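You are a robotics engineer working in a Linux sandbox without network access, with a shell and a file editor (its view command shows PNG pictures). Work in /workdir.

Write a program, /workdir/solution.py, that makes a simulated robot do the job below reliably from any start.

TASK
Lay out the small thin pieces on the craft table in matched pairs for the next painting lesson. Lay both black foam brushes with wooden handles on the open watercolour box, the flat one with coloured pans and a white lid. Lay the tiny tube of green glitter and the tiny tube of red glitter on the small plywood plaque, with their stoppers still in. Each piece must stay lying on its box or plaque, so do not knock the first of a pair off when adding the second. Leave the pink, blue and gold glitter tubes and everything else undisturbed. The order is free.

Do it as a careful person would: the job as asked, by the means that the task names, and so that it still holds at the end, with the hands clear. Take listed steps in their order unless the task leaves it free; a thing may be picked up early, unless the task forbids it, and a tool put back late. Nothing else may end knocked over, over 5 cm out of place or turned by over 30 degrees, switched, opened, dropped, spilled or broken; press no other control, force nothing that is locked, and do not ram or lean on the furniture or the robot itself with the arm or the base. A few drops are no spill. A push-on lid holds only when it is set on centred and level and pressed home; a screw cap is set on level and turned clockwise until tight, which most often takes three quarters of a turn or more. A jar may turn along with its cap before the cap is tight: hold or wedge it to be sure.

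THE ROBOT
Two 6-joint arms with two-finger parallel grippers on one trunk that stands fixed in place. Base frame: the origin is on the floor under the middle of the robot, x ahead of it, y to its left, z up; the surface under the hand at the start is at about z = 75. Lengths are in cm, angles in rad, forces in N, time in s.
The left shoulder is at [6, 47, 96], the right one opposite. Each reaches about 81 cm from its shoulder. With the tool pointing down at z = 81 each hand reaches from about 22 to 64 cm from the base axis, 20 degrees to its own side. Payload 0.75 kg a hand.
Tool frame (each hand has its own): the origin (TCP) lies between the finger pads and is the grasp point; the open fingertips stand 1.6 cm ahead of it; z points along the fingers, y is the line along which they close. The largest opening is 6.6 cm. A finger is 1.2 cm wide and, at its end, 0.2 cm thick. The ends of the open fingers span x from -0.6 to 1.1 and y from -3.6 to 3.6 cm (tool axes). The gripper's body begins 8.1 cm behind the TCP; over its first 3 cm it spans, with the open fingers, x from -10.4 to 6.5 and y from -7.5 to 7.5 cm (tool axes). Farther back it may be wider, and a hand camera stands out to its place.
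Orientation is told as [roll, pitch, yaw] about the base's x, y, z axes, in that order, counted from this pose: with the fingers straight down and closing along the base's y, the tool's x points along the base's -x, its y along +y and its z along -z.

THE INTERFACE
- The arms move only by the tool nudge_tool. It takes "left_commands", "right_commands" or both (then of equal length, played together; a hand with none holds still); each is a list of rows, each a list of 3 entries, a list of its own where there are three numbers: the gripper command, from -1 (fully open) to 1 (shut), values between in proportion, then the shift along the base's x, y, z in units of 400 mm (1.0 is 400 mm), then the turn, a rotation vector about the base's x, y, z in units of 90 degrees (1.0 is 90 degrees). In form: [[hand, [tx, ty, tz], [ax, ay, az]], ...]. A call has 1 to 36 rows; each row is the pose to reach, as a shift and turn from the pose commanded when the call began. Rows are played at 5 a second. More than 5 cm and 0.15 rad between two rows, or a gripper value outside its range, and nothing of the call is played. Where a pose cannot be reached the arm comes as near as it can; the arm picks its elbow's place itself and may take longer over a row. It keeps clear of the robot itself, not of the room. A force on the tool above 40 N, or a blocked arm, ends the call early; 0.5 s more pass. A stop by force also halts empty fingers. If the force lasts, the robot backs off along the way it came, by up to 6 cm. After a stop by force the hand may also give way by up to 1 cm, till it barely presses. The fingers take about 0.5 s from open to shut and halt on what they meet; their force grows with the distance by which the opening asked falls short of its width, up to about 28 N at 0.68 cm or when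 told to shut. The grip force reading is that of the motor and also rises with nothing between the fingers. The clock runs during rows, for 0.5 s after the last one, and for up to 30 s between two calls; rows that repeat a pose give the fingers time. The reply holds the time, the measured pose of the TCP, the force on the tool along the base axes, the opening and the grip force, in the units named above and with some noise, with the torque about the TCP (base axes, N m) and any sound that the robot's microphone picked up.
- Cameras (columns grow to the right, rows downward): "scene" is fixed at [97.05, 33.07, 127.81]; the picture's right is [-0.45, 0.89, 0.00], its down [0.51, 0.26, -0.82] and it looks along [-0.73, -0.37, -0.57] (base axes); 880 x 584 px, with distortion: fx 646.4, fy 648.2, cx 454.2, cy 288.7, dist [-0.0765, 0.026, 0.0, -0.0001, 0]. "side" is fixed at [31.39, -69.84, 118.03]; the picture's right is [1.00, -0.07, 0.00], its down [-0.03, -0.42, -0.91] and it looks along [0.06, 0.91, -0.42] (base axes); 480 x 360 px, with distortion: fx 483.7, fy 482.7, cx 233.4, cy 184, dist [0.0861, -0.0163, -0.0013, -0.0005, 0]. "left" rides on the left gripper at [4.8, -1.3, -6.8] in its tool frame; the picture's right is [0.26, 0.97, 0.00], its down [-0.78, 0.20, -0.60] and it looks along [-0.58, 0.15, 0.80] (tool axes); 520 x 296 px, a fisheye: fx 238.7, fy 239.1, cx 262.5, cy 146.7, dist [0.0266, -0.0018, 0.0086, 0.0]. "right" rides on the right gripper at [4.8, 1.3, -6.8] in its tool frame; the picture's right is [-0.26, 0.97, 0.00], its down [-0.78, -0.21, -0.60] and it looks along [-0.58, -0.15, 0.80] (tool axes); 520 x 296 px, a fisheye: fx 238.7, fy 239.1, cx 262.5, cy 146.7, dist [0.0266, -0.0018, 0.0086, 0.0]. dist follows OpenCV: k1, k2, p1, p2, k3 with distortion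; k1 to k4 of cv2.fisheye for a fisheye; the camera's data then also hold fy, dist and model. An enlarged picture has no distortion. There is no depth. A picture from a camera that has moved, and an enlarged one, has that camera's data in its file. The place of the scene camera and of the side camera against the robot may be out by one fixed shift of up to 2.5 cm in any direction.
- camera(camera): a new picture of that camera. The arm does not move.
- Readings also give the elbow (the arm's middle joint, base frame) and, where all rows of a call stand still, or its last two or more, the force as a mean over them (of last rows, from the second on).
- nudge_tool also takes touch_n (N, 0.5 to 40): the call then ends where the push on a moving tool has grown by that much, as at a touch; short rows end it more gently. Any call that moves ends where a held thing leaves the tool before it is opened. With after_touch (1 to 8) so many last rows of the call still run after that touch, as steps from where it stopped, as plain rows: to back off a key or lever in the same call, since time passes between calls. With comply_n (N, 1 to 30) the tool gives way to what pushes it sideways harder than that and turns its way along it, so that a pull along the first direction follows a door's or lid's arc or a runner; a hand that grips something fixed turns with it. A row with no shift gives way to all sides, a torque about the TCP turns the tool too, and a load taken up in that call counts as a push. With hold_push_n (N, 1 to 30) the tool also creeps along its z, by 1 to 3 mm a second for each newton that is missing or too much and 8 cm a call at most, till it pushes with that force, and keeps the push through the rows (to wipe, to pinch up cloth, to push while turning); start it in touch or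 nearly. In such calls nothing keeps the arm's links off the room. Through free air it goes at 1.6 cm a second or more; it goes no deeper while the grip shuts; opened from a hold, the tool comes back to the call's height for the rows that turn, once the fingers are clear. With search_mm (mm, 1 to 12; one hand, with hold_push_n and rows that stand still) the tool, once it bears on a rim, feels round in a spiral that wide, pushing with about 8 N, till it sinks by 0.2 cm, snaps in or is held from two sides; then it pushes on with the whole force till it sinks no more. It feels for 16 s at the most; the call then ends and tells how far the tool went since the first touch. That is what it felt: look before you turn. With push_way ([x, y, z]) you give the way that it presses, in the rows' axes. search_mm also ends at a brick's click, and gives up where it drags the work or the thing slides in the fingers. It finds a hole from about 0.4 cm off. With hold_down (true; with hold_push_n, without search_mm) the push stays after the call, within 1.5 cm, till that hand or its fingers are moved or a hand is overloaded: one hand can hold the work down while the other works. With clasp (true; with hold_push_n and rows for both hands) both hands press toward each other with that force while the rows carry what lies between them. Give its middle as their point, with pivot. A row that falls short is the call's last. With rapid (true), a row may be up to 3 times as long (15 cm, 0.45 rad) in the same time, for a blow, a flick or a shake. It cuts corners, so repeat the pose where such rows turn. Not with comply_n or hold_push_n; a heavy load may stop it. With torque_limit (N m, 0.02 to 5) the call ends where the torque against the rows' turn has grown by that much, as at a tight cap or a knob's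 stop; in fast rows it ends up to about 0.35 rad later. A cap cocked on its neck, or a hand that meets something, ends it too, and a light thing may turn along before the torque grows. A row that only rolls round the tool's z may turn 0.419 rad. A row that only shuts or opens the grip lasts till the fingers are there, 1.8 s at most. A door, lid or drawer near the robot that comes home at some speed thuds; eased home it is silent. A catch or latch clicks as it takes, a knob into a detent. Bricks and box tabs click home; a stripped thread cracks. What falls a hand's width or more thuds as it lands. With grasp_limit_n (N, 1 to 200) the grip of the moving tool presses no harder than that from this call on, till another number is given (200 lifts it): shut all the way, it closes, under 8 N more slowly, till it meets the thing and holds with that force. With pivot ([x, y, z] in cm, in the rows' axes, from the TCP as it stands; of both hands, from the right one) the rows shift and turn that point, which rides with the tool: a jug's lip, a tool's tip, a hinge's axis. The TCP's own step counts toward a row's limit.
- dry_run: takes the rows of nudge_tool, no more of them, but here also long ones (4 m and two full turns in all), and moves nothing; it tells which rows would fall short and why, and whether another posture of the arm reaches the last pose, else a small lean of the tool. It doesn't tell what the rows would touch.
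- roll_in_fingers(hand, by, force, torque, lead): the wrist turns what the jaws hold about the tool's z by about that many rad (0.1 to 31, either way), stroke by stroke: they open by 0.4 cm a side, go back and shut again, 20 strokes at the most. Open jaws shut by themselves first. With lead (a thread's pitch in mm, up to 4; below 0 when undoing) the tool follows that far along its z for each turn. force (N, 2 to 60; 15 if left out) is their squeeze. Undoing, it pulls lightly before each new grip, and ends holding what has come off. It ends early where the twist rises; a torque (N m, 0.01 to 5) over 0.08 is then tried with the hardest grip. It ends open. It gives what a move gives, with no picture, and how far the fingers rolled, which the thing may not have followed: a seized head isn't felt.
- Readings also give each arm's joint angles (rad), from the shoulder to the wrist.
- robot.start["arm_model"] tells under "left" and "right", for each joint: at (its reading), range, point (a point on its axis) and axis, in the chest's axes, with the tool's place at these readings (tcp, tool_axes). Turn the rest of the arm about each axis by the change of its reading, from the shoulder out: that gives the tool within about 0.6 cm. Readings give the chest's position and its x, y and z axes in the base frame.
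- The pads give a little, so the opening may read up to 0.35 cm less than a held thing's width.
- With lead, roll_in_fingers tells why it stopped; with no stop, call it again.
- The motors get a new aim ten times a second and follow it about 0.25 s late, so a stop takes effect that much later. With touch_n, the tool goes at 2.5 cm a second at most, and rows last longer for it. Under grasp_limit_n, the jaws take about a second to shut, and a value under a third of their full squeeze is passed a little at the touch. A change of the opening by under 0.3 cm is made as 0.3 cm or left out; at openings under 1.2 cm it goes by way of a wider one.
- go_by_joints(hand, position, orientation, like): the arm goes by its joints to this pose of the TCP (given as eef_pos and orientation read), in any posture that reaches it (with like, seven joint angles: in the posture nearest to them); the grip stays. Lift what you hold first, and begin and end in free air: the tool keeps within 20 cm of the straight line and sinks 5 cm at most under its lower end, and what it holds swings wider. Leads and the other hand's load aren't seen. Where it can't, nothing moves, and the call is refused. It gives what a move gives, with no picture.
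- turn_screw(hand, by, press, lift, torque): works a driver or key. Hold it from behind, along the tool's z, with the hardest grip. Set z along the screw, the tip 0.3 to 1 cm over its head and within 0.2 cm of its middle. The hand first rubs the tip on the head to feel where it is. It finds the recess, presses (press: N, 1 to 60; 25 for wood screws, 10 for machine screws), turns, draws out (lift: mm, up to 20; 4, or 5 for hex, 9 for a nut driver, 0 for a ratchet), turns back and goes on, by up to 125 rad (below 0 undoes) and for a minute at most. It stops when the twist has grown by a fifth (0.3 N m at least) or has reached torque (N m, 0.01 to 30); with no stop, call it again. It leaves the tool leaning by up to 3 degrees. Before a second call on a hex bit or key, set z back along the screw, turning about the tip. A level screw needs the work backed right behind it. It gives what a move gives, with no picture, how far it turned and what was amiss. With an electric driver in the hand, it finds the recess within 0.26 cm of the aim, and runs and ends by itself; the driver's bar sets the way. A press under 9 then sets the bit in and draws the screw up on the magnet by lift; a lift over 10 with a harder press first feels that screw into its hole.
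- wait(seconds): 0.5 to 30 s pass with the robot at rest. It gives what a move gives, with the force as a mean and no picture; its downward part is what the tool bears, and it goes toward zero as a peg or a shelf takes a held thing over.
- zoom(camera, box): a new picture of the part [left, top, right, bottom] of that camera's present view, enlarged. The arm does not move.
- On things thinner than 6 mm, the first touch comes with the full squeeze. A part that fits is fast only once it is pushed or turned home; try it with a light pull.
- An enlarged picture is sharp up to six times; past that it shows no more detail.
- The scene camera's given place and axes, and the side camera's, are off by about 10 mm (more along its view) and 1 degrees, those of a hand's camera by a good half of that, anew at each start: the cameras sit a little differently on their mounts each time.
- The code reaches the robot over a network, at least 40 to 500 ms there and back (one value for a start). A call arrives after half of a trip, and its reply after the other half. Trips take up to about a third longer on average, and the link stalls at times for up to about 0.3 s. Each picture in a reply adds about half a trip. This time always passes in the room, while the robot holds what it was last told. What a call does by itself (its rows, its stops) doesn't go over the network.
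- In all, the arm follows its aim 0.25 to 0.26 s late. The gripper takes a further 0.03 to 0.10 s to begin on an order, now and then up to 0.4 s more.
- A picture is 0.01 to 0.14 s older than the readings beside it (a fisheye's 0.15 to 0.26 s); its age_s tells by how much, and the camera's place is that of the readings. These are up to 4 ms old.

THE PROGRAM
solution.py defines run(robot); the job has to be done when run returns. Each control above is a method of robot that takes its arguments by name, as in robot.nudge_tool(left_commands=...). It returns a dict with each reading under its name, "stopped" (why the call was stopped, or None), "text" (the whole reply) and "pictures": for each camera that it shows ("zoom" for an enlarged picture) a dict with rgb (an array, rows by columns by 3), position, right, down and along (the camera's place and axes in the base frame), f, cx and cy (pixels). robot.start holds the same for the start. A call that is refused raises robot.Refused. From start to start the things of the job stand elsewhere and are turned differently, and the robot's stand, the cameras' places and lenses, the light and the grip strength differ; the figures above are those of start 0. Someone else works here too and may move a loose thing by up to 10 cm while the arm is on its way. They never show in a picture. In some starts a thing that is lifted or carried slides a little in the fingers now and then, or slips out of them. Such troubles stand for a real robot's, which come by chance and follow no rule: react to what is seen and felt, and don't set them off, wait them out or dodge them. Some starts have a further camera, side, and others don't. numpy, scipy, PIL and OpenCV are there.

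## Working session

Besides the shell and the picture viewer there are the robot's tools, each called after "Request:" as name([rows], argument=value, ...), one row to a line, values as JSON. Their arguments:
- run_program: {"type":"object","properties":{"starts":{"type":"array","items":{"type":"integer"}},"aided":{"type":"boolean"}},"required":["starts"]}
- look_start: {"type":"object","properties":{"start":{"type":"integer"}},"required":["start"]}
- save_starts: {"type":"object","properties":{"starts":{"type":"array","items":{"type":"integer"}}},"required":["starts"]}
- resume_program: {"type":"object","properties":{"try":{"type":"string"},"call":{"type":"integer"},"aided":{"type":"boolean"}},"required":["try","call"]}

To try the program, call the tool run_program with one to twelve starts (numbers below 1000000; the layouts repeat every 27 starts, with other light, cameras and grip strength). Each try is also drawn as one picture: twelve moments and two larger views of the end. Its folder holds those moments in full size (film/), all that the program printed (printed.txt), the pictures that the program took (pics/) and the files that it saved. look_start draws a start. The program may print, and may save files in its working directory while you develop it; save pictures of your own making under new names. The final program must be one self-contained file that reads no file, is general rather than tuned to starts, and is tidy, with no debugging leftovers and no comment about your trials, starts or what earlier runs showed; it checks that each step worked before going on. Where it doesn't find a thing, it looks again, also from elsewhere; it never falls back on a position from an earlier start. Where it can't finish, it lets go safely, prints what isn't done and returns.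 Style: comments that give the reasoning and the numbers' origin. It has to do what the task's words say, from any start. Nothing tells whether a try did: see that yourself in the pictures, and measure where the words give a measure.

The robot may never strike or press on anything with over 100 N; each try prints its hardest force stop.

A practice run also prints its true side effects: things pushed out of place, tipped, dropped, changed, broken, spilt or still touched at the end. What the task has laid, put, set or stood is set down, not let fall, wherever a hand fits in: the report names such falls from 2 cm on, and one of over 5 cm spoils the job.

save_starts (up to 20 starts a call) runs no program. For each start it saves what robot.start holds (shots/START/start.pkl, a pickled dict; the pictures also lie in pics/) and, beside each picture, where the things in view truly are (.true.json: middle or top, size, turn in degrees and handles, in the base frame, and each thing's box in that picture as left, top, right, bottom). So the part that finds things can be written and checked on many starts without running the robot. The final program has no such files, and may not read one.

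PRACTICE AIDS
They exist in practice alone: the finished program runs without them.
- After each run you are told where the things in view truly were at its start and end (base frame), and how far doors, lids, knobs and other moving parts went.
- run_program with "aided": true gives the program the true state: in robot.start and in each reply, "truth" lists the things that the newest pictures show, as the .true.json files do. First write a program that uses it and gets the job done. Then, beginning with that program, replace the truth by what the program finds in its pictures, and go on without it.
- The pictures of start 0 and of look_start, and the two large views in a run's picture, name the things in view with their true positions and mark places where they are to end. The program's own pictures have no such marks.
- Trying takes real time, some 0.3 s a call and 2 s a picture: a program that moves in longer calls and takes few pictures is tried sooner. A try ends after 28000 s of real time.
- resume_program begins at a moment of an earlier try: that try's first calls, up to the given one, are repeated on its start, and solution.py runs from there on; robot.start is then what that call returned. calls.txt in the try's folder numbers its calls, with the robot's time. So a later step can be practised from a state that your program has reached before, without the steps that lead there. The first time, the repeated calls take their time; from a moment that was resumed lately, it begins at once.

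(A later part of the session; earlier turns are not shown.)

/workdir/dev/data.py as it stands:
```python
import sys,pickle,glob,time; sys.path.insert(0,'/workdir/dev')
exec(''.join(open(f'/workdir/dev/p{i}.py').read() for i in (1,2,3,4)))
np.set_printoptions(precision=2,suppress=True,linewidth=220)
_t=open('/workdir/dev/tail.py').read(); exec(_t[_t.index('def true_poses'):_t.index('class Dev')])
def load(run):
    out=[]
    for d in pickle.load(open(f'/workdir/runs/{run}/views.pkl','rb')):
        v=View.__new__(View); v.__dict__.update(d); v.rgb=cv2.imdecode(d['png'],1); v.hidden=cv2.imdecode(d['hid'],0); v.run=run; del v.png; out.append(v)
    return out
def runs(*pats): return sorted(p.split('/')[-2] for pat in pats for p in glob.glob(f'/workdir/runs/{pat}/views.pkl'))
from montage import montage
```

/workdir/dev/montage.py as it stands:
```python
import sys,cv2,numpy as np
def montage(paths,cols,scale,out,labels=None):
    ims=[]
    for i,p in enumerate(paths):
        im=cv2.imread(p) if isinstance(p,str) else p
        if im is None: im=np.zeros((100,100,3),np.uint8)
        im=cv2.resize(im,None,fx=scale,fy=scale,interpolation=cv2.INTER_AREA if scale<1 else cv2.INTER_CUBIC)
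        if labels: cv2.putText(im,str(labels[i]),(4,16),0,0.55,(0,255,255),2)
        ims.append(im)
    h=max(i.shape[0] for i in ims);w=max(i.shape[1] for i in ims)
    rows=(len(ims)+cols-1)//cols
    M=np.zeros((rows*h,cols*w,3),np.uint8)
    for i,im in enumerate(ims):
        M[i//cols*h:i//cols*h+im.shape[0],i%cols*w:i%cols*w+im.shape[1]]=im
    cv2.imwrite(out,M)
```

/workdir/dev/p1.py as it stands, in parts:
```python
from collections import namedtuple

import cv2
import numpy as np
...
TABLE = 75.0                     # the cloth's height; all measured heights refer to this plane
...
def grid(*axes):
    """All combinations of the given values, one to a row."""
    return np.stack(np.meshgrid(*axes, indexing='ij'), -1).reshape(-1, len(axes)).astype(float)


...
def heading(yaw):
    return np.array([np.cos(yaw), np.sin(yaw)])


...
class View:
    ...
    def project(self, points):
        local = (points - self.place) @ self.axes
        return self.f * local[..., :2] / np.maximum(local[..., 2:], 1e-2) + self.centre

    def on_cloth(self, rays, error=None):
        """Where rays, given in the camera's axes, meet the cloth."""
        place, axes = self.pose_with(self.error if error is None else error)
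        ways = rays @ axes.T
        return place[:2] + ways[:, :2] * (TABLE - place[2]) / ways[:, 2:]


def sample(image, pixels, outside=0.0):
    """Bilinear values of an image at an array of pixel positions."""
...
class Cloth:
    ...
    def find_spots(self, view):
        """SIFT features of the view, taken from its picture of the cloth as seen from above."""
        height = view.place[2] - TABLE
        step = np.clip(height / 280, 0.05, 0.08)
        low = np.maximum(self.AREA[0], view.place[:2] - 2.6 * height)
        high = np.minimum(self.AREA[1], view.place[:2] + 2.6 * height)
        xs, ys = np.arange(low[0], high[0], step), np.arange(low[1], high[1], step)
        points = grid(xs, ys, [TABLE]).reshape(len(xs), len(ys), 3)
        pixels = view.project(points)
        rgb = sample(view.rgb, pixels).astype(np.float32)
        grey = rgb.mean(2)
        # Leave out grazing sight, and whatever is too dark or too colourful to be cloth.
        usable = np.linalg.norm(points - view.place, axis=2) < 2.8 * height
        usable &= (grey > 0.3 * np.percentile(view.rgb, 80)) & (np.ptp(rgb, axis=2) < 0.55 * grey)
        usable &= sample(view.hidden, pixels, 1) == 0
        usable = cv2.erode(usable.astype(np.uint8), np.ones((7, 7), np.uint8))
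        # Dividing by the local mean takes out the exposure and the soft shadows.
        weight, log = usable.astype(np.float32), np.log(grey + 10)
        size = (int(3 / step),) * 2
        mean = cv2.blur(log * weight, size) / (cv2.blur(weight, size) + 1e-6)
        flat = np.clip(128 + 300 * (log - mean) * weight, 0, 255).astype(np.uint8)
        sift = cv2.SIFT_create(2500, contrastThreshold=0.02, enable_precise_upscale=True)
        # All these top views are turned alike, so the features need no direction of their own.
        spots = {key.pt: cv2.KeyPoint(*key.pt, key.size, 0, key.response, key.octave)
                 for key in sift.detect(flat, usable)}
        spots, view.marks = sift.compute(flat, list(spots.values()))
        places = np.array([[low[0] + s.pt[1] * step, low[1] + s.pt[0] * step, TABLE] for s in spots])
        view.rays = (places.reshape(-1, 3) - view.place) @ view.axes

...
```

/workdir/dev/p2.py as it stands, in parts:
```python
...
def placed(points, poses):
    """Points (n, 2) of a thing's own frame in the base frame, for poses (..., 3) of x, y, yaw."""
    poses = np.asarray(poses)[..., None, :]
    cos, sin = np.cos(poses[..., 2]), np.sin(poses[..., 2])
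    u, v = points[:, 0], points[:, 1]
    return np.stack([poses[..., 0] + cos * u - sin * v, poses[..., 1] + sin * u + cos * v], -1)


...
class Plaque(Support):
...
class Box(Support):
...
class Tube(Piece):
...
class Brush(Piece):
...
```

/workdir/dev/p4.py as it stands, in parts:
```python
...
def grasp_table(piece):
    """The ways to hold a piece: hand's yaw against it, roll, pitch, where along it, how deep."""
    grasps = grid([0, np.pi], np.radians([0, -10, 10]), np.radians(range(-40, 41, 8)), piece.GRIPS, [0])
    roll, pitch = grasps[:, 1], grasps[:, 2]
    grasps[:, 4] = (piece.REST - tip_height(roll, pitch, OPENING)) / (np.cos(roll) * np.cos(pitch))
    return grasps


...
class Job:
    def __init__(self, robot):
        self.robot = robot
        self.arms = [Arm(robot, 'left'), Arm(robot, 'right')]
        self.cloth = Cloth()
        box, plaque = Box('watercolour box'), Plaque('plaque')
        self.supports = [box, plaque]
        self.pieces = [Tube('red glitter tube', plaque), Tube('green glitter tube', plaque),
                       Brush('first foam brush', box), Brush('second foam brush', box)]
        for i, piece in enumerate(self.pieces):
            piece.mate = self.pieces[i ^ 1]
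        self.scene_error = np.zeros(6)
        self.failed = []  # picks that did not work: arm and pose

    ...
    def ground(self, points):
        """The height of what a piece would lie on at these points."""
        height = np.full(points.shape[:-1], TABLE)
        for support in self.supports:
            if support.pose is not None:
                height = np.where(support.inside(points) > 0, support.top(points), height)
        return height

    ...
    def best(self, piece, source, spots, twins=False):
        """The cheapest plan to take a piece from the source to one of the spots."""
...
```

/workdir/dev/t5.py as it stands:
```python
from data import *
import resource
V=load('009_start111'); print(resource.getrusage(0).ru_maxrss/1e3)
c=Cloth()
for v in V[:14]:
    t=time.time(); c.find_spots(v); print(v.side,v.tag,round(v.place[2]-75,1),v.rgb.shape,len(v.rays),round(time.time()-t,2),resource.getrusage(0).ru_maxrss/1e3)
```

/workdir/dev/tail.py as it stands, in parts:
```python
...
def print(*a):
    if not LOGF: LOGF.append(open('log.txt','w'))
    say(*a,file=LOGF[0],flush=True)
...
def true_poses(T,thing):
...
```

View /workdir/view/m.png

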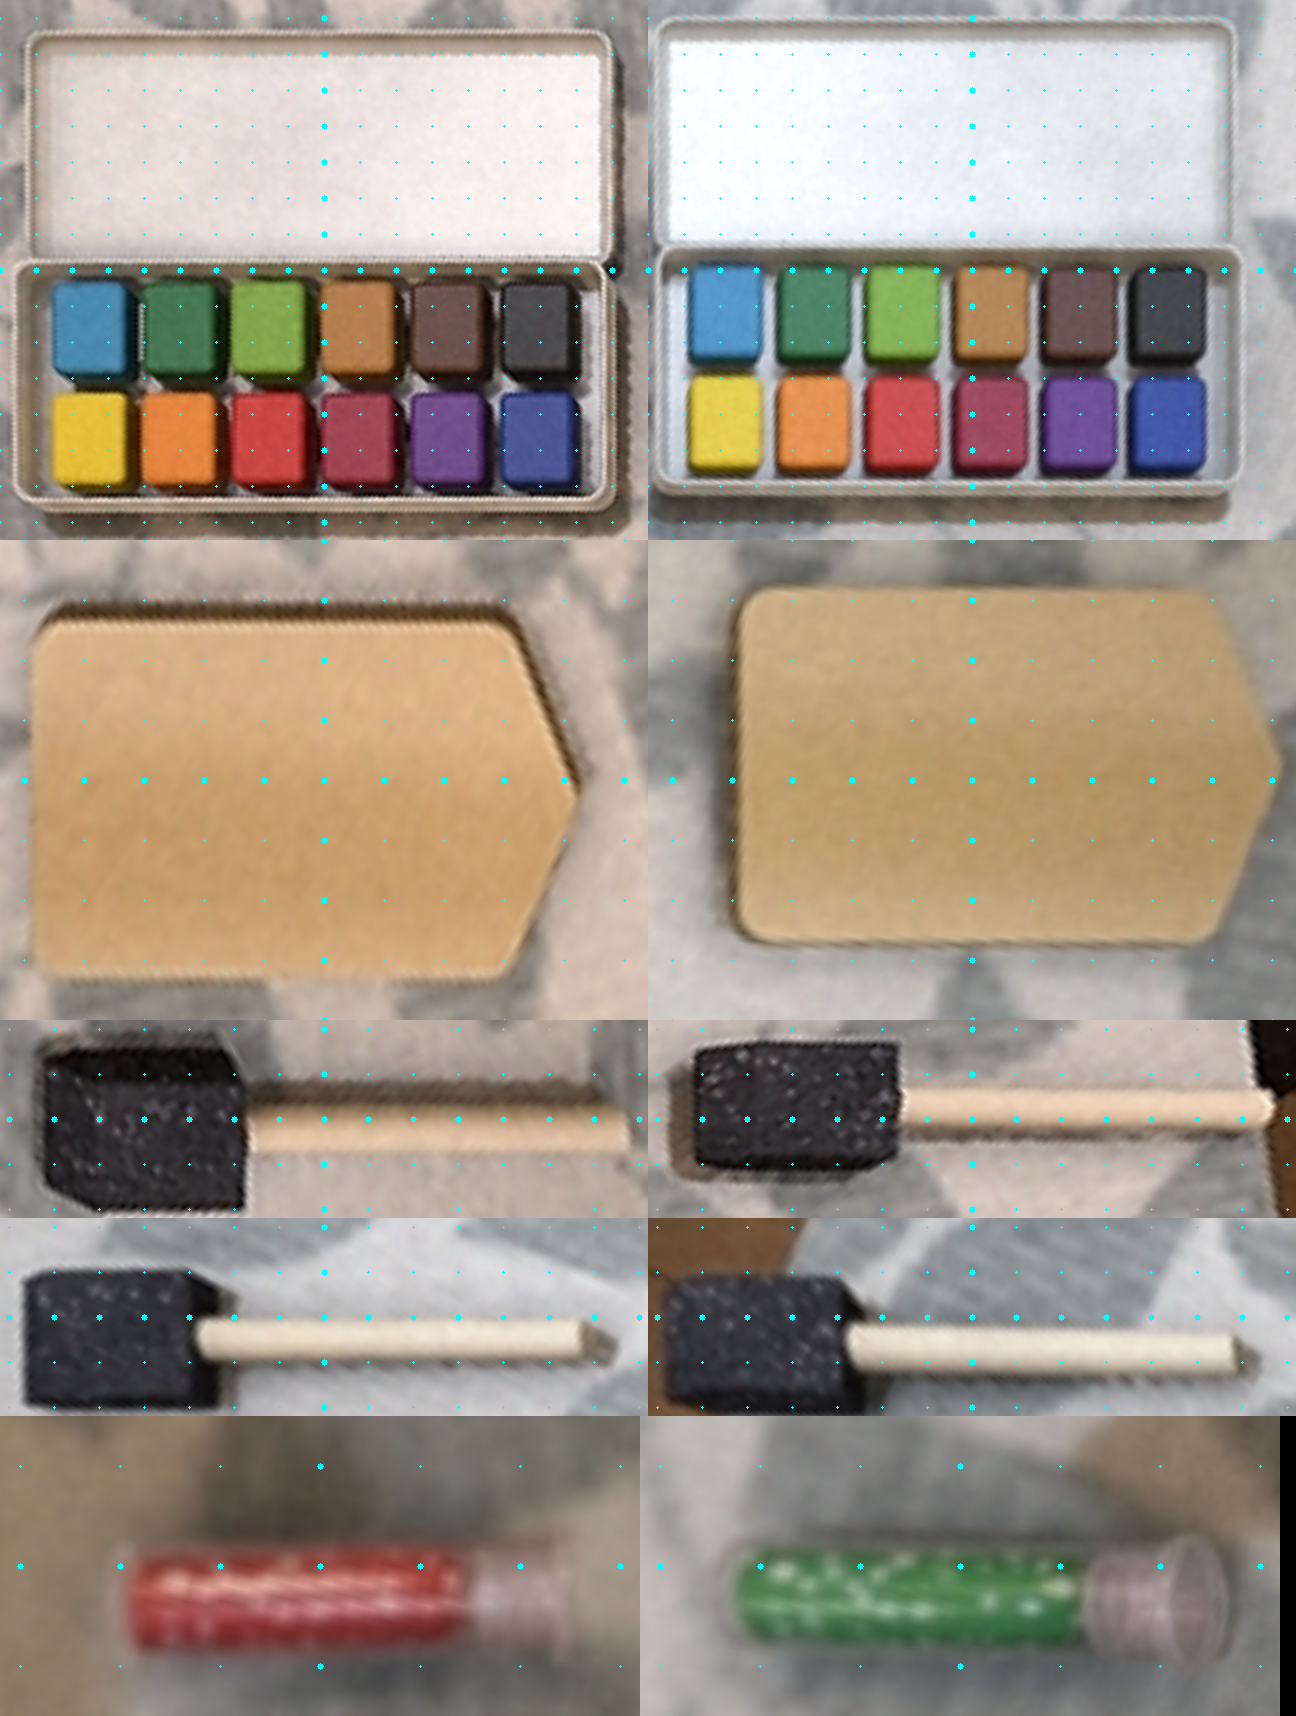

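```bash
cd /workdir/dev; python - <<'EOF'
p='p1.py'; s=open(p).read()
s=s.replace('''    def on_cloth(self, rays''','''    def from_above(self, image, xs, ys, z, outside=0):
        """An image of this view redrawn on a level grid: a row for each x, a column for each y."""
        lens = np.array([[self.f, 0, self.centre[0]], [0, self.f, self.centre[1]], [0, 0, 1]])
        plane = np.array([[0, xs[1] - xs[0], xs[0]], [ys[1] - ys[0], 0, ys[0]], [0, 0, z]])
        plane[:, 2] -= self.place
        warp = lens @ self.axes.T @ plane
        top = cv2.warpPerspective(image, warp, (len(ys), len(xs)), borderValue=(outside,) * 4,
                                  flags=cv2.INTER_LINEAR | cv2.WARP_INVERSE_MAP)
        behind = warp[2, 0] * np.arange(len(ys)) + warp[2, 1] * np.arange(len(xs))[:, None] + warp[2, 2] < 0
        top[behind] = outside
        return top

    @cached_property
    def tones(self):
        """Brightness, red over green and yellow over blue, as logarithms against the cloth's white.

        Ratios stay the same under another exposure or colour cast. Hidden pixels are NaN.
        """
        log = np.log(cv2.GaussianBlur(self.rgb.astype(np.float32), (0, 0), 0.7) + 10)
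        tones = log @ np.float32([[1 / 3, 1, 0.5], [1 / 3, -1, 0.5], [1 / 3, 0, -1]])
        seen = tones[::4, ::4][self.hidden[::4, ::4] == 0]
        low, high = np.percentile(seen[:, 0], [70, 95])
        tones -= np.median(seen[(seen[:, 0] >= low) & (seen[:, 0] <= high)], axis=0)
        tones[self.hidden > 0] = np.nan
        return tones

    def on_cloth(self, rays''')
s=s.replace("from collections import namedtuple\n","from collections import namedtuple\nfrom functools import cached_property\n")
a=s.index("        step = np.clip(height / 280"); b=s.index("        usable = cv2.erode")
s=s[:a]+'''        step = np.clip(height / 200, 0.06, 0.11)  # about one pixel of the camera
        low = np.maximum(self.AREA[0], view.place[:2] - 2.6 * height)
        high = np.minimum(self.AREA[1], view.place[:2] + 2.6 * height)
        xs, ys = np.arange(low[0], high[0], step), np.arange(low[1], high[1], step)
        rgb = view.from_above(view.rgb, xs, ys, TABLE)
        grey = rgb.mean(2, dtype=np.float32)
        # Leave out grazing sight, and whatever is too dark or too colourful to be cloth.
        usable = np.hypot(xs[:, None] - view.place[0], ys - view.place[1]) < 2.6 * height
        usable &= (grey > 0.3 * np.percentile(view.rgb, 80)) & (np.ptp(rgb, axis=2) < 0.55 * grey)
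        usable &= view.from_above(view.hidden, xs, ys, TABLE, 1) == 0
'''+s[b:]
open(p,'w').write(s)
EOF
python t5.py; cat > t7.py <<'EOF'
from data import *
from t6 import crop
# tones of things and surroundings over all runs
acc={}
for r in runs('008*','009*'):
    V=load(r)
    for v in V[:8]:
        if v.tag!='cal': continue
        def at(pose,pts,z): 
            P=placed(np.array(pts,float),pose); return sample(v.tones,v.project(np.column_stack([P,np.full(len(P),z)])),np.nan)
        key='S' if v.side=='scene' else 'H'
        for p,t in true_poses(v.truth,Box('')):
            if np.linalg.norm(p[:2]-v.place[:2])>30 and key=='H': continue
            T=at(p,grid([-1.8,-4.9],(np.arange(6)-2.5)*2.48)[:,::-1],76.4)
            for i in range(12): acc.setdefault((key,'pan%02d'%i),[]).append(T[i])
            acc.setdefault((key,'lid'),[]).append(np.median(at(p,grid([-4,0,4],[3]),75.3),0))
        for p,t in true_poses(v.truth,Plaque('')):
            if np.linalg.norm(p[:2]-v.place[:2])>30 and key=='H': continue
            acc.setdefault((key,'plaque'),[]).append(np.median(at(p,grid([-2,0,2],[-1.5,0,1.5]),75.6),0))
        for p,t in true_poses(v.truth,Brush('',None)):
            if np.linalg.norm(p[:2]-v.place[:2])>30 and key=='H': continue
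            acc.setdefault((key,'head'),[]).append(np.median(at(p,grid([-5,-4,-3],[-.4,0,.4]),76.0),0))
            T=np.array([np.median(at(p,grid(np.arange(-.5,5.5,.5),[o]),75.6),0) for o in np.arange(-.7,.71,.1)]); 
            if np.isfinite(T).all(): acc.setdefault((key,'handle'),[]).append(T[np.argmax(T[:,2]+.6*T[:,0])])
        for k,(p,t) in enumerate(sorted(true_poses(v.truth,Tube('',None)),key=lambda c:c[0][1])):
            if (np.linalg.norm(p[:2]-v.place[:2])>30 and key=='H') or p[0]>50: continue
            T=np.array([np.mean(at(p,grid(np.arange(-1.2,.5,.2),[o-.15,o,o+.15]),75.6),0) for o in np.arange(-.7,.71,.1)])
            if np.isfinite(T).all(): x=T[np.argmax(abs(T[:,1]))]; acc.setdefault((key,'red' if x[1]>0 else 'green'),[]).append(x)
        T=v.from_above(v.tones,np.arange(28,42,.2),np.arange(-30,30,.2),75,np.nan).reshape(-1,3); T=T[np.isfinite(T[:,0])]
        for lo,hi in((-.2,.3),(-.45,-.25),(-1,-.55)):
            m=(T[:,0]>lo)&(T[:,0]<hi)
            if m.sum()>50: acc.setdefault((key,f'cloth{lo}'),[]).append(np.median(T[m],0))
for k in sorted(acc):
    A=np.array(acc[k]); A=A[np.isfinite(A[:,0])]; print(k,len(A),np.median(A,0),np.percentile(A,5,0),np.percentile(A,95,0))
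EOF
python t7.py
```

```text
184.08
left cal 24.0 (520, 520, 3) 1666 0.23 272.38
left cal 23.6 (520, 520, 3) 1796 0.27 295.452
left cal 23.7 (520, 520, 3) 1502 0.23 296.384
right cal 23.9 (520, 520, 3) 1639 0.2 296.384
right cal 23.6 (520, 520, 3) 2005 0.23 301.12
right cal 23.8 (520, 520, 3) 1850 0.23 301.216
scene cal 76.4 (580, 880, 3) 2130 0.24 301.248
scene survey 76.4 (580, 880, 3) 2132 0.24 302.4
right fetch 16.2 (520, 520, 3) 1249 0.31 341.348
right fetch 11.7 (520, 520, 3) 759 0.35 380.16
right fetch 9.8 (520, 520, 3) 570 0.27 380.16
right fetch 8.5 (520, 520, 3) 431 0.21 380.16
right lay 12.9 (520, 520, 3) 918 0.38 391.624
scene lay 76.4 (580, 880, 3) 2125 0.25 391.624
('H', 'cloth-0.2') 72 [ 0.01 -0.   -0.01] [-0.05 -0.04 -0.09] [ 0.07 -0.   -0.  ]
('H', 'cloth-0.45') 72 [-0.32 -0.02 -0.  ] [-0.35 -0.04 -0.04] [-0.28  0.08  0.17]
('H', 'cloth-1') 62 [-0.69  0.04  0.11] [-0.81 -0.01 -0.05] [-0.6   0.09  0.16]
('H', 'green') 38 [-0.63 -0.47  0.08] [-0.91 -0.53 -0.05] [-0.35 -0.26  0.16]
('H', 'handle') 51 [0.06 0.04 0.11] [-0.19  0.01  0.07] [0.3  0.14 0.29]
('H', 'head') 64 [-1.17 -0.   -0.12] [-1.54 -0.01 -0.13] [-1.    0.09  0.03]
('H', 'lid') 23 [ 0.1  -0.01 -0.01] [-0.06 -0.02 -0.02] [0.26 0.06 0.13]
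('H', 'pan00') 35 [-0.43 -0.68 -0.62] [-0.63 -0.79 -0.69] [-0.32 -0.51 -0.49]
('H', 'pan01') 35 [-0.82 -0.62  0.09] [-0.95 -0.73  0.04] [-0.71 -0.39  0.17]
('H', 'pan02') 33 [-0.54 -0.3   0.79] [-0.81 -0.32  0.68] [-0.45 -0.21  0.89]
('H', 'pan03') 31 [-0.53  0.32  0.77] [-0.86  0.29  0.68] [-0.41  0.38  0.89]
('H', 'pan04') 27 [-0.94  0.3   0.32] [-1.2   0.25  0.22] [-0.78  0.35  0.41]
('H', 'pan05') 26 [-1.19  0.02  0.07] [-1.37 -0.03 -0.05] [-0.97  0.05  0.13]
('H', 'pan06') 36 [-0.41  0.11  1.45] [-0.55  0.07  1.08] [-0.31  0.19  1.64]
('H', 'pan07') 37 [-0.5   0.48  1.15] [-0.63  0.42  0.85] [-0.41  0.53  1.31]
('H', 'pan08') 36 [-0.76  1.1   0.66] [-0.9   0.92  0.56] [-0.65  1.22  0.76]
('H', 'pan09') 29 [-0.8   0.92  0.22] [-0.92  0.76  0.16] [-0.66  1.06  0.29]
('H', 'pan10') 27 [-0.65  0.39 -0.5 ] [-0.96  0.32 -0.58] [-0.48  0.49 -0.2 ]
('H', 'pan11') 27 [-0.76 -0.21 -0.73] [-1.07 -0.33 -0.91] [-0.57 -0.07 -0.39]
('H', 'plaque') 17 [-0.23  0.16  0.39] [-0.53  0.14  0.33] [0.06 0.25 0.53]
('H', 'red') 30 [-0.79  0.79  0.4 ] [-1.03  0.61  0.21] [-0.39  0.85  0.44]
('S', 'cloth-0.2') 12 [ 0.02 -0.01 -0.02] [-0.   -0.01 -0.03] [ 0.04 -0.01 -0.01]
('S', 'cloth-0.45') 12 [-0.32 -0.03 -0.02] [-0.33 -0.03 -0.03] [-0.31 -0.01  0.02]
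('S', 'cloth-1') 12 [-0.69  0.02  0.1 ] [-0.7   0.    0.06] [-0.65  0.03  0.12]
('S', 'green') 12 [-0.61 -0.34  0.12] [-0.75 -0.44  0.07] [-0.46 -0.29  0.15]
('S', 'handle') 24 [0.08 0.03 0.09] [ 0.04 -0.01  0.06] [0.15 0.05 0.12]
('S', 'head') 24 [-1.13 -0.01 -0.13] [-1.19 -0.02 -0.14] [-1.07  0.   -0.11]
('S', 'lid') 12 [ 0.16 -0.03 -0.04] [ 0.1  -0.06 -0.08] [ 0.22 -0.02 -0.02]
('S', 'pan00') 12 [-0.38 -0.64 -0.61] [-0.44 -0.76 -0.68] [-0.33 -0.55 -0.54]
('S', 'pan01') 12 [-0.67 -0.55 -0.01] [-0.83 -0.7  -0.03] [-0.61 -0.48  0.04]
('S', 'pan02') 12 [-0.41 -0.29  0.52] [-0.54 -0.33  0.47] [-0.36 -0.28  0.8 ]
('S', 'pan03') 12 [-0.39  0.26  0.5 ] [-0.53  0.24  0.46] [-0.34  0.32  0.78]
('S', 'pan04') 12 [-0.72  0.19  0.11] [-0.94  0.17  0.07] [-0.64  0.32  0.31]
('S', 'pan05') 12 [-0.87 -0.04 -0.1 ] [-1.2  -0.06 -0.13] [-0.78  0.01  0.  ]
('S', 'pan06') 12 [-0.27  0.08  1.05] [-0.4   0.04  0.89] [-0.21  0.1   1.46]
('S', 'pan07') 12 [-0.36  0.43  0.81] [-0.49  0.36  0.69] [-0.3   0.48  1.16]
('S', 'pan08') 12 [-0.55  0.89  0.41] [-0.77  0.82  0.37] [-0.49  1.12  0.65]
('S', 'pan09') 12 [-0.6   0.69  0.12] [-0.78  0.62  0.1 ] [-0.53  0.95  0.19]
('S', 'pan10') 12 [-0.52  0.28 -0.46] [-0.65  0.24 -0.55] [-0.46  0.41 -0.43]
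('S', 'pan11') 12 [-0.59 -0.22 -0.7 ] [-0.75 -0.3  -0.86] [-0.52 -0.19 -0.64]
('S', 'plaque') 12 [-0.22  0.16  0.39] [-0.99  0.1   0.24] [-0.15  0.2   0.45]
('S', 'red') 12 [-0.77  0.73  0.39] [-0.91  0.65  0.36] [-0.64  0.78  0.42]
```

```bash
cd /workdir/dev; cat > p2.py <<'EOF'
# ---------------------------------------------------------------------------------------------
# Things: their shapes (measured in enlarged pictures, cm) and how they are recognised
# ---------------------------------------------------------------------------------------------

def placed(points, poses):
    """Points (n, 2) of a thing's own frame in the base frame, for poses (..., 3) of x, y, yaw."""
    poses = np.asarray(poses)[..., None, :]
    cos, sin = np.cos(poses[..., 2]), np.sin(poses[..., 2])
    u, v = points[:, 0], points[:, 1]
    return np.stack([poses[..., 0] + cos * u - sin * v, poses[..., 1] + sin * u + cos * v], -1)


def excess(values, limit):
    return np.maximum(values - limit, 0)


def evidence(contrast, scale):
    """The mean of contrasts squashed into -1..1; what is hidden counts neither for nor against."""
    return np.nan_to_num(contrast / (abs(contrast) + scale)).reshape(len(contrast), -1).mean(1)


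def share(likeness):
    return np.nan_to_num(np.clip(likeness, 0, 1)).reshape(len(likeness), -1).mean(1)


def both(a, b):
    """A score that is high only where both are."""
    return np.sqrt(excess(a, -0.1) * excess(b, -0.1)) - 0.1


def ridge(cue):
    """By how much a rod stands out from both flanks, from seven samples across it."""
    return cue[..., 2:5].mean(-1) - np.fmax(cue[..., :2].mean(-1), cue[..., 5:].mean(-1))


def blur(image, size):
    """Smooths a top view on the SEARCH_STEP grid over about `size` cm."""
    return cv2.GaussianBlur(image, (0, 0), size / SEARCH_STEP / 2.5)


SEARCH_STEP = 0.25


class Thing:
    """Something to be found. Each kind has

    score(tones): how well it fits a view at many poses at once, from about 0 to 1, where
        tones(points, up) gives the view's tones at points of its frame, `up` above its ground;
    hint(top): a rough map, from a top view's tones, of where its ANCHOR point might be.
    """
    ANCHOR = np.zeros((1, 2))

    def __init__(self, name):
        self.name = name
        self.pose = None  # x, y, yaw where it was last seen


class Support(Thing):
    def inside(self, points):
        """How far points lie inside the outline; negative outside."""
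        corners = placed(self.OUTLINE, self.pose)
        sides = np.roll(corners, -1, 0) - corners
        inward = sides[:, ::-1] * [-1, 1] / np.linalg.norm(sides, axis=1, keepdims=True)
        return np.sum((points[..., None, :] - corners) * inward, -1).min(-1)


class Plaque(Support):
    OUTLINE = np.array([[-4.55, -3], [3.45, -3], [4.6, 0], [3.45, 3], [-4.55, 3]])
    HEIGHT = 0.6
    SPACING = 3.1
    # Pairs of places side by side about the middle: u, v, direction, cost.
    SLOTS = np.array([[-0.35 - side * np.sin(way), side * np.cos(way), way, np.cos(way) ** 2]
                      for way, side in grid(np.radians(range(0, 180, 15)), [-1.55, 1.55])])

    @staticmethod
    def tan(tones):
        """Plywood is 0.35 yellower than the cloth; a shadow is a little yellower too, but darker."""
        light, red, yellow = np.moveaxis(tones, -1, 0)
        return yellow + 0.25 * light - 2 * excess(yellow, 0.65) - 2 * excess(abs(red - 0.17), 0.2)

    def hint(self, top):
        return blur(np.clip(self.tan(top), 0, 0.25), 4)

    def score(self, tones):
        sides = np.roll(self.OUTLINE, -1, 0) - self.OUTLINE
        points = [corner + part * side + depth * side[::-1] * [-1, 1] / np.linalg.norm(side)
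                  for corner, side in zip(self.OUTLINE, sides)
                  for part in np.linspace(0.15, 0.85, round(np.linalg.norm(side) / 1.5))
                  for depth in (0.6, 0.2, -0.2, -0.6)]
        tan = self.tan(tones(np.array(points), self.HEIGHT)).reshape(-1, len(points) // 4, 2, 2).mean(-1)
        face = self.tan(tones(grid([-3, -1, 1, 3], [-2, 0, 2]), self.HEIGHT))
        return both(evidence(tan[..., 0] - tan[..., 1], 0.15), share(face / 0.2))

    def top(self, points):
        return np.full(points.shape[:-1], TABLE + self.HEIGHT)

    def cost(self, points):
        return np.zeros(points.shape[:-1])


class Box(Support):
    """The tray of pans is the half at negative v, the open lid the other."""
    OUTLINE = np.array([[-8.25, -6.7], [8.25, -6.7], [8.25, 6.7], [-8.25, 6.7]])
    HEIGHT = 1.45
    SPACING = 3.3
    SLOTS = np.array([[u, v, 0, 0.4 * abs(u)] for u in (0, -1.3, 1.3)
                      for v in (-1.6, -4.9, -3.2, 3.3, 1.8, 4.9)])
    # The colourful pans (2 x 2.6 cm): u, v, red over green, yellow over blue.
    PANS = np.array([[-6.2, -1.8, -0.64, -0.61], [-3.72, -1.8, -0.55, 0.03], [-1.24, -1.8, -0.29, 0.6],
                     [1.24, -1.8, 0.28, 0.58], [-6.2, -4.9, 0.09, 1.1], [-3.72, -4.9, 0.44, 0.88],
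                     [-1.24, -4.9, 0.92, 0.48], [1.24, -4.9, 0.74, 0.15], [3.72, -4.9, 0.3, -0.46],
                     [6.2, -4.9, -0.22, -0.7]])
    ANCHOR = np.array([[0, -3.35]])

    def hint(self, top):
        return blur(np.minimum(np.hypot(top[..., 1], top[..., 2]), 0.6), 3)

    def score(self, tones):
        points = self.PANS[:, None, :2] + grid([-0.8, 0, 0.8], [-1.1, 0, 1.1])
        seen = tones(points.reshape(-1, 2), self.HEIGHT)[..., 1:].reshape(-1, *points.shape)
        colours = self.PANS[:, None, 2:]
        # Gloss and the camera change a pan's saturation, but hardly its hue.
        strength = np.clip(np.sum(seen * colours, -1) / np.sum(colours ** 2, -1), 0.8, 1.5)
        return share(np.exp(-np.sum((seen - strength[..., None] * colours) ** 2, -1) / 0.22 ** 2))

    def on_lid(self, points):
        return (points - self.pose[:2]) @ heading(self.pose[2] + np.pi / 2) > 0

    def top(self, points):
        return TABLE + np.where(self.on_lid(points), 0.4, self.HEIGHT)

    def cost(self, points):
        return 25.0 * self.on_lid(points)


class Piece(Thing):
    HEIGHT = 0.6  # of a lying piece's axis above its ground: all are 1.2 cm thick

    def __init__(self, name, support):
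        super().__init__(name)
        self.support = support
        self.mate = None

    def gap(self, poses, centres, radii):
        """The free space between this piece, at each of the poses, and a set of discs."""
        own = placed(self.DISCS, poses)
        apart = np.linalg.norm(own[..., :, None, :] - centres, axis=-1)
        return (apart - self.DISCS[:, 2:] - radii).min((-1, -2))

    def discs(self):
        return placed(self.DISCS, self.pose), self.DISCS[:, 2]


class Tube(Piece):
    """Its pose is that of the glitter (3.4 x 0.9 cm); the clear stopper may be at either end."""
    DISCS = np.array([[u, 0, 0.65] for u in np.linspace(-2, 2, 5)])
    ENDS = np.array([[-2.2, 0], [2.2, 0]])
    WING = 0.0
    ROLL = np.radians(12)
    GRIPS = [0.0]

    def __init__(self, name, support, colour):
        super().__init__(name, support)
        self.colour = np.array(colour)

    def glitter(self, tones):
        """1 for this tube's colour and 0 for white; other hues, such as pink or gold, count against."""
        along = tones[..., 1:] @ self.colour / (self.colour @ self.colour)
        return along - 0.7 * abs(tones[..., 1:] @ (self.colour[::-1] * [-1, 1])) / (self.colour @ self.colour)

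    def hint(self, top):
        cue = np.clip(self.glitter(top), 0, 1).astype(np.float32)
        return blur(cv2.morphologyEx(cue, cv2.MORPH_TOPHAT, np.ones((8, 8), np.uint8)), 1.5)

    def score(self, tones):
        across = tones(grid(np.linspace(-1.4, 1.4, 5), [-1.15, -0.8, -0.28, 0, 0.28, 0.8, 1.15]), self.HEIGHT)
        along = tones(grid([-2.5, -2.0, -1.4, 0, 1.4, 2.0, 2.5], [0]), self.HEIGHT)
        sides = evidence(ridge(self.glitter(across).reshape(-1, 5, 7)), 0.3)
        return both(sides, evidence(ridge(self.glitter(along)), 0.3))


class Brush(Piece):
    """The foam head (4.4 x 2.7 cm) is at negative u, the handle (0.85 cm thick) runs to u = 6.4."""
    DISCS = np.array([[u, 0, 1.4] for u in (-5.2, -4.2, -3.2)] + [[u, 0, 0.45] for u in np.linspace(-1.5, 6, 11)])
    ENDS = np.array([[-6.4, 0], [6.4, 0]])
    ANCHOR = np.array([[-4.15, 0]])
    WING = 1.3
    ROLL = np.radians(26)
    GRIPS = [0.3, 2.5]

    @staticmethod
    def foam(tones):
        """Foam is 1.2 darker than the cloth and slightly bluish, unlike shadows and the floor."""
        light, red, yellow = np.moveaxis(tones, -1, 0)
        return -np.maximum(light, -1.6) - 2 * excess(abs(red), 0.1) - 2 * excess(abs(yellow + 0.1), 0.15)

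    @staticmethod
    def wood(tones):
        """The handle is as bright as the cloth and 0.1 yellower."""
        light, red, yellow = np.moveaxis(tones, -1, 0)
        return yellow + 0.3 * light - 2 * excess(yellow, 0.35) - excess(abs(red), 0.15)

    def hint(self, top):
        cue = np.clip(self.foam(top), 0.5, 1.0)
        return blur(cue, 2) - 0.7 * blur(cue, 6)

    def score(self, tones):
        sides = tones(grid(np.linspace(-5.7, -2.6, 4), [-2.4, -1.85, -1.0, 0, 1.0, 1.85, 2.4]), self.HEIGHT)
        ends = tones(grid([-0.9, 0.9], [-7.4, -6.85, -6.0, -4.15, -2.3, -1.45, -0.9])[:, ::-1], self.HEIGHT)
        foam = self.foam(np.hstack([sides, ends])).reshape(-1, 6, 7)
        edges = np.stack([foam[..., 2] - foam[..., :2].mean(-1), foam[..., 4] - foam[..., 5:].mean(-1)], -1)
        head = both(evidence(edges, 0.3), share((foam[..., 2:5] - 0.55) / 0.3))
        handle = tones(grid(np.linspace(-1.2, 6, 9), [-1.0, -0.7, -0.2, 0, 0.2, 0.7, 1.0]), self.HEIGHT)
        return both(head, evidence(ridge(self.wood(handle).reshape(-1, 9, 7)), 0.08))


def fit(thing, view, poses, ground):
    """The thing's scores in a view at these poses; `ground` gives the height under each."""
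    def tones(points, up):
        flat = placed(points, poses)
        height = np.broadcast_to((ground(poses[:, :2]) + up)[:, None, None], (*flat.shape[:2], 1))
        return sample(view.tones, view.project(np.concatenate([flat, height], -1)), np.nan)
    return thing.score(tones)


def refine(thing, view, pose, ground):
    """The best pose within about 1.8 cm and 25 degrees of a guess, with its score."""
    for shift, turn, count in ((1.4, 0.35, 9), (0.3, 0.08, 5), (0.1, 0.03, 5)):
        steps = np.linspace(-1, 1, count)
        poses = pose + grid(shift * steps, shift * steps, turn * steps)
        scores = fit(thing, view, poses, ground)
        pose = poses[scores.argmax()]
    return pose, scores.max()


def candidates(thing, view, ground):
    """The likeliest poses of the thing anywhere in reach, in one view."""
    xs, ys = np.arange(17, 70, SEARCH_STEP), np.arange(-44, 44, SEARCH_STEP)
    hint = thing.hint(np.nan_to_num(view.from_above(view.tones, xs, ys, TABLE + thing.HEIGHT)))
    i, j = np.nonzero((hint == cv2.dilate(hint, np.ones((7, 7), np.uint8))) & (hint > np.median(hint)))
    peaks = np.argsort(-hint[i, j])[:30]
    guesses = []
    for x, y in zip(xs[i[peaks]], ys[j[peaks]]):
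        poses = grid([x], [y], np.radians(range(0, 360, 5)))
        poses[:, :2] = placed(-thing.ANCHOR, poses)[:, 0]
        scores = fit(thing, view, poses, ground)
        guesses.append((scores.max(), poses[scores.argmax()]))
    guesses.sort(key=lambda guess: -guess[0])
    return [refine(thing, view, pose, ground) for _, pose in guesses[:5]]


EOF
sed -i "s/piece.REST/piece.HEIGHT/g; s/Tube('red glitter tube', plaque), Tube('green glitter tube', plaque),/Tube('red glitter tube', plaque, (0.76, 0.4)), Tube('green glitter tube', plaque, (-0.42, 0.1)),/" p4.py
cat >> data.py <<'EOF'
def things():
    b,p=Box('box'),Plaque('plaque')
    return [b,p,Tube('red',p,(0.76,0.4)),Tube('green',p,(-0.42,0.1)),Brush('brush',b)]
def truths(V):
    """per view: name -> list of (pose, z); carries things out of view over from earlier views"""
    TH=things(); last={}; out=[]
    T0=[v for v in V if v.side=='scene'][0].truth
    for T in [T0]+[v.truth for v in V[:6]]+[v.truth for v in V]:
        cur={}
        for th in (TH[0],TH[1],TH[4]): cur[th.name]=[(p,t['centre'][2]) for p,t in true_poses(T,th)]
        tb=[(p+[*(-.37*heading(p[2])),0],t['centre'][2]) for p,t in true_poses(T,TH[2]) if not(p[0]>55 and p[1]>0 and t['centre'][2]<76.1)]
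        if len(tb)==2 and 'red' not in last: tb.sort(key=lambda c:c[0][1]); cur['red']=tb[:1]; cur['green']=tb[1:]
        elif 'red' in last and tb:
            d=lambda c,n:np.sqrt(np.linalg.norm(c[0][:2]-last[n][0][0][:2]))
            if len(tb)==2:
                if d(tb[0],'red')+d(tb[1],'green')>d(tb[1],'red')+d(tb[0],'green'): tb=tb[::-1]
                cur['red']=tb[:1]; cur['green']=tb[1:]
            else:
                n=min(('red','green'),key=lambda n:d(tb[0],n))
                if d(tb[0],n)<1: cur[n]=tb
        last={**last,**{k:x for k,x in cur.items() if x and (k!='brush' or len(x)==2)}}; out.append(dict(last))
    return out[7:]
EOF
cat > t8.py <<'EOF'
from data import *
import sys
R=runs(*sys.argv[1:]); res={}
flat=lambda p:np.full(p.shape[:-1],TABLE)
for r in R:
    V=load(r); TR=truths(V); t0=time.time(); line=r[4:]+' '
    for th in things():
        tr=TR[6][th.name]; best=[[] for _ in tr]; false=[]; loc=[[] for _ in tr]
        for v in V[:7]:
            C=candidates(th,v,flat)
            for k,(p,z) in enumerate(tr):
                best[k].append(max([s for q,s in C if np.linalg.norm(q[:2]-p[:2])<1.5]+[0])); loc[k].append(refine(th,v,p,flat)[1])
            for q,s in C:
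                if min(np.linalg.norm(q[:2]-p[:2]) for p,z in tr)>2.5: false.append((s,v.side[0],q))
        f=max(false,key=lambda x:x[0]) if false else (0,'',np.zeros(3))
        res.setdefault(th.name,[]).append(f"{r[9:]:>4} "+' | '.join(' '.join(f'{int(100*b):2d}'+('!' if l>b+.15 and l>.3 else ' ') for b,l in zip(B,L)) for B,L in zip(best,loc))+f' false {f[0]:.2f} {f[1]} {f[2][:2].round()}')
print(time.time()-t0)
for k,L in res.items(): print(k); print('\n'.join(L))
EOF
time python t8.py '008*' '009*'
```

```text
2.3582794666290283
box
  17  0   0   0!  0  72  78  97  false 0.21 r [ 18. -21.]
   2  0  79   0!  0   0! 92  98  false 0.20 l [60. -2.]
  24  0  54  98   0   0!  0! 98  false 0.22 l [61. -8.]
 111  0  70   0!  0   0! 89  98  false 0.21 l [71. -6.]
 112  0  89  58   0   0  50   0! false 0.21 r [ 69. -16.]
 113  0  78  87   0   0  96  98  false 0.21 l [71. -5.]
 117  0  67  98   0   0   0!  0! false 0.22 r [ 63. -15.]
 119  0   0!  0!  0  77   0!  0! false 0.21 r [ 69. -15.]
 120  0   0  74   0   0!  0!  0! false 0.21 r [ 20. -24.]
 127  0  86  82   0  88  73  98  false 0.23 l [67. -7.]
 129  0   0   0!  0  72   0! 98  false 0.24 r [ 63. -21.]
 133  0   0! 69   0   0   0   0! false 0.24 l [ 69. -11.]
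plaque
  17  0   0   0   0! 75  71   0! false 0.60 l [21. 13.]
   2  0   0   0  57   0! 80  76  false 0.49 r [71. -0.]
  24  0   0   0  52  79  78  78  false 0.47 r [ 69. -44.]
 111  0   0   0  78  45  67  79  false 0.67 s [19. 18.]
 112  0   0  56   0  76  80  78  false 0.63 s [ 23. -10.]
 113  0   0  62   0  75  78  80  false 0.65 s [ 19. -22.]
 117  0   0   0  71   0  64  76  false 0.65 s [ 18. -13.]
 119  0   0   0  69  66   0!  0! false 0.60 l [21. 13.]
 120  0   0   0   0! 64  56   0! false 0.61 l [21. 14.]
 127  0   0   0  77   0  59  77  false 0.68 r [ 20. -20.]
 129  0   0   0  79   0  81  81  false 0.58 s [ 18. -36.]
 133  0   0   0  42  63  68  78  false 0.64 l [22. 13.]
red
  17  0   0   0  71   0  76  74  false 0.57 r [ 68. -38.]
   2  0   0   0  72  75   0  68  false 0.77 r [50.  4.]
  24  0   0   0  74  75  78  72  false 0.74 s [ 64. -39.]
 111  0   0   0  73  73  78  73  false 0.67 l [51.  3.]
 112  0   0   0  73   0  77  74  false 0.83 s [ 70. -35.]
 113  0   0   0  70  71  76  75  false 0.73 l [54.  6.]
 117  0   0   0  73  72  77  68  false 0.80 s [ 63. -35.]
 119  0   0   0  70   0  76  72  false 0.76 r [52. -2.]
 120  0   0   0  70   0  75  66  false 0.69 r [53. -6.]
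 127  0   0   0  73  71  77  67  false 0.75 s [ 69. -44.]
 129  0   0   0  68  72  76  75  false 0.55 l [51. -3.]
 133  0  73   0  71  50  77  73  false 0.66 s [62.  5.]
green
  17  0   0   0  76  67  76  75  false 0.74 l [59. 23.]
   2  0  78   0   0  75   0  61  false 0.78 l [71.  1.]
  24  0  67   0  77  76  70  65  false 0.89 s [ 63. -33.]
 111  0  78   0   0  73  75  71  false 0.74 s [ 70. -28.]
 112  0  77   0  77  69  77  69  false 0.81 s [ 66. -39.]
 113  0  78   0  74  72  73  72  false 0.82 r [69. -1.]
 117  0  78   0  77  71  77  63  false 0.81 s [ 67. -12.]
 119  0  75   0  76  63  76  67  false 0.82 r [52.  2.]
 120  0  75   0  75  66  74  69  false 0.77 l [59. 22.]
 127  0  77   0  76  74  74  70  false 0.78 l [49.  0.]
 129  0   0   0  78  68  77  69  false 0.84 r [ 68. -18.]
 133  0  48  26  76  68  77  67  false 0.77 l [60.  2.]
brush
  17  0   0  68   0  71  59  77  | 54  78  78   0  59   0  77  false 0.63 r [57. -7.]
   2  0  80   0   0  78   0  74  | 76  59  75   0   0   0  79  false 0.63 s [16. -2.]
  24  0  66   0   0  78   0  75  |  0  79   0   0  79   0  77  false 0.72 r [ 75. -32.]
 111  0  76   0   0  77   0  77  | 68  72  37   0   0   0  76  false 0.66 s [ 66. -35.]
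 112 64  73  80   0   0  66  75  | 75  76  60   0  64   0  79  false 0.56 s [28.  8.]
 113  0  78   0   0  78   0  74  | 75  75   0   0  68   0  77  false 0.60 l [52.  8.]
 117  0  69   0   0  70   0  59  |  0  75  77   0  67  64  72  false 0.64 r [46.  2.]
 119  0  76  55   0  47  41  78  | 77  71  67   0  58   0  72  false 0.63 s [ 70. -36.]
 120 79  76  56   0  50   0  74  |  0  76  73   0   0   0  66  false 0.49 s [54. -7.]
 127  0  77  29   0  79   0  77  | 74   0! 77   0   0   0  78  false 0.69 s [ 67. -48.]
 129  0  79   0   0  79   0  76  | 78  76  78   0   0   0  77  false 0.53 s [ 16. -27.]
 133  0  77   0   0  57   0  75  | 71  79   0   0   0   0  80  false 0.59 l [60.  7.]
real	0m34.359s
user	0m34.029s
sys	0m0.209s
```

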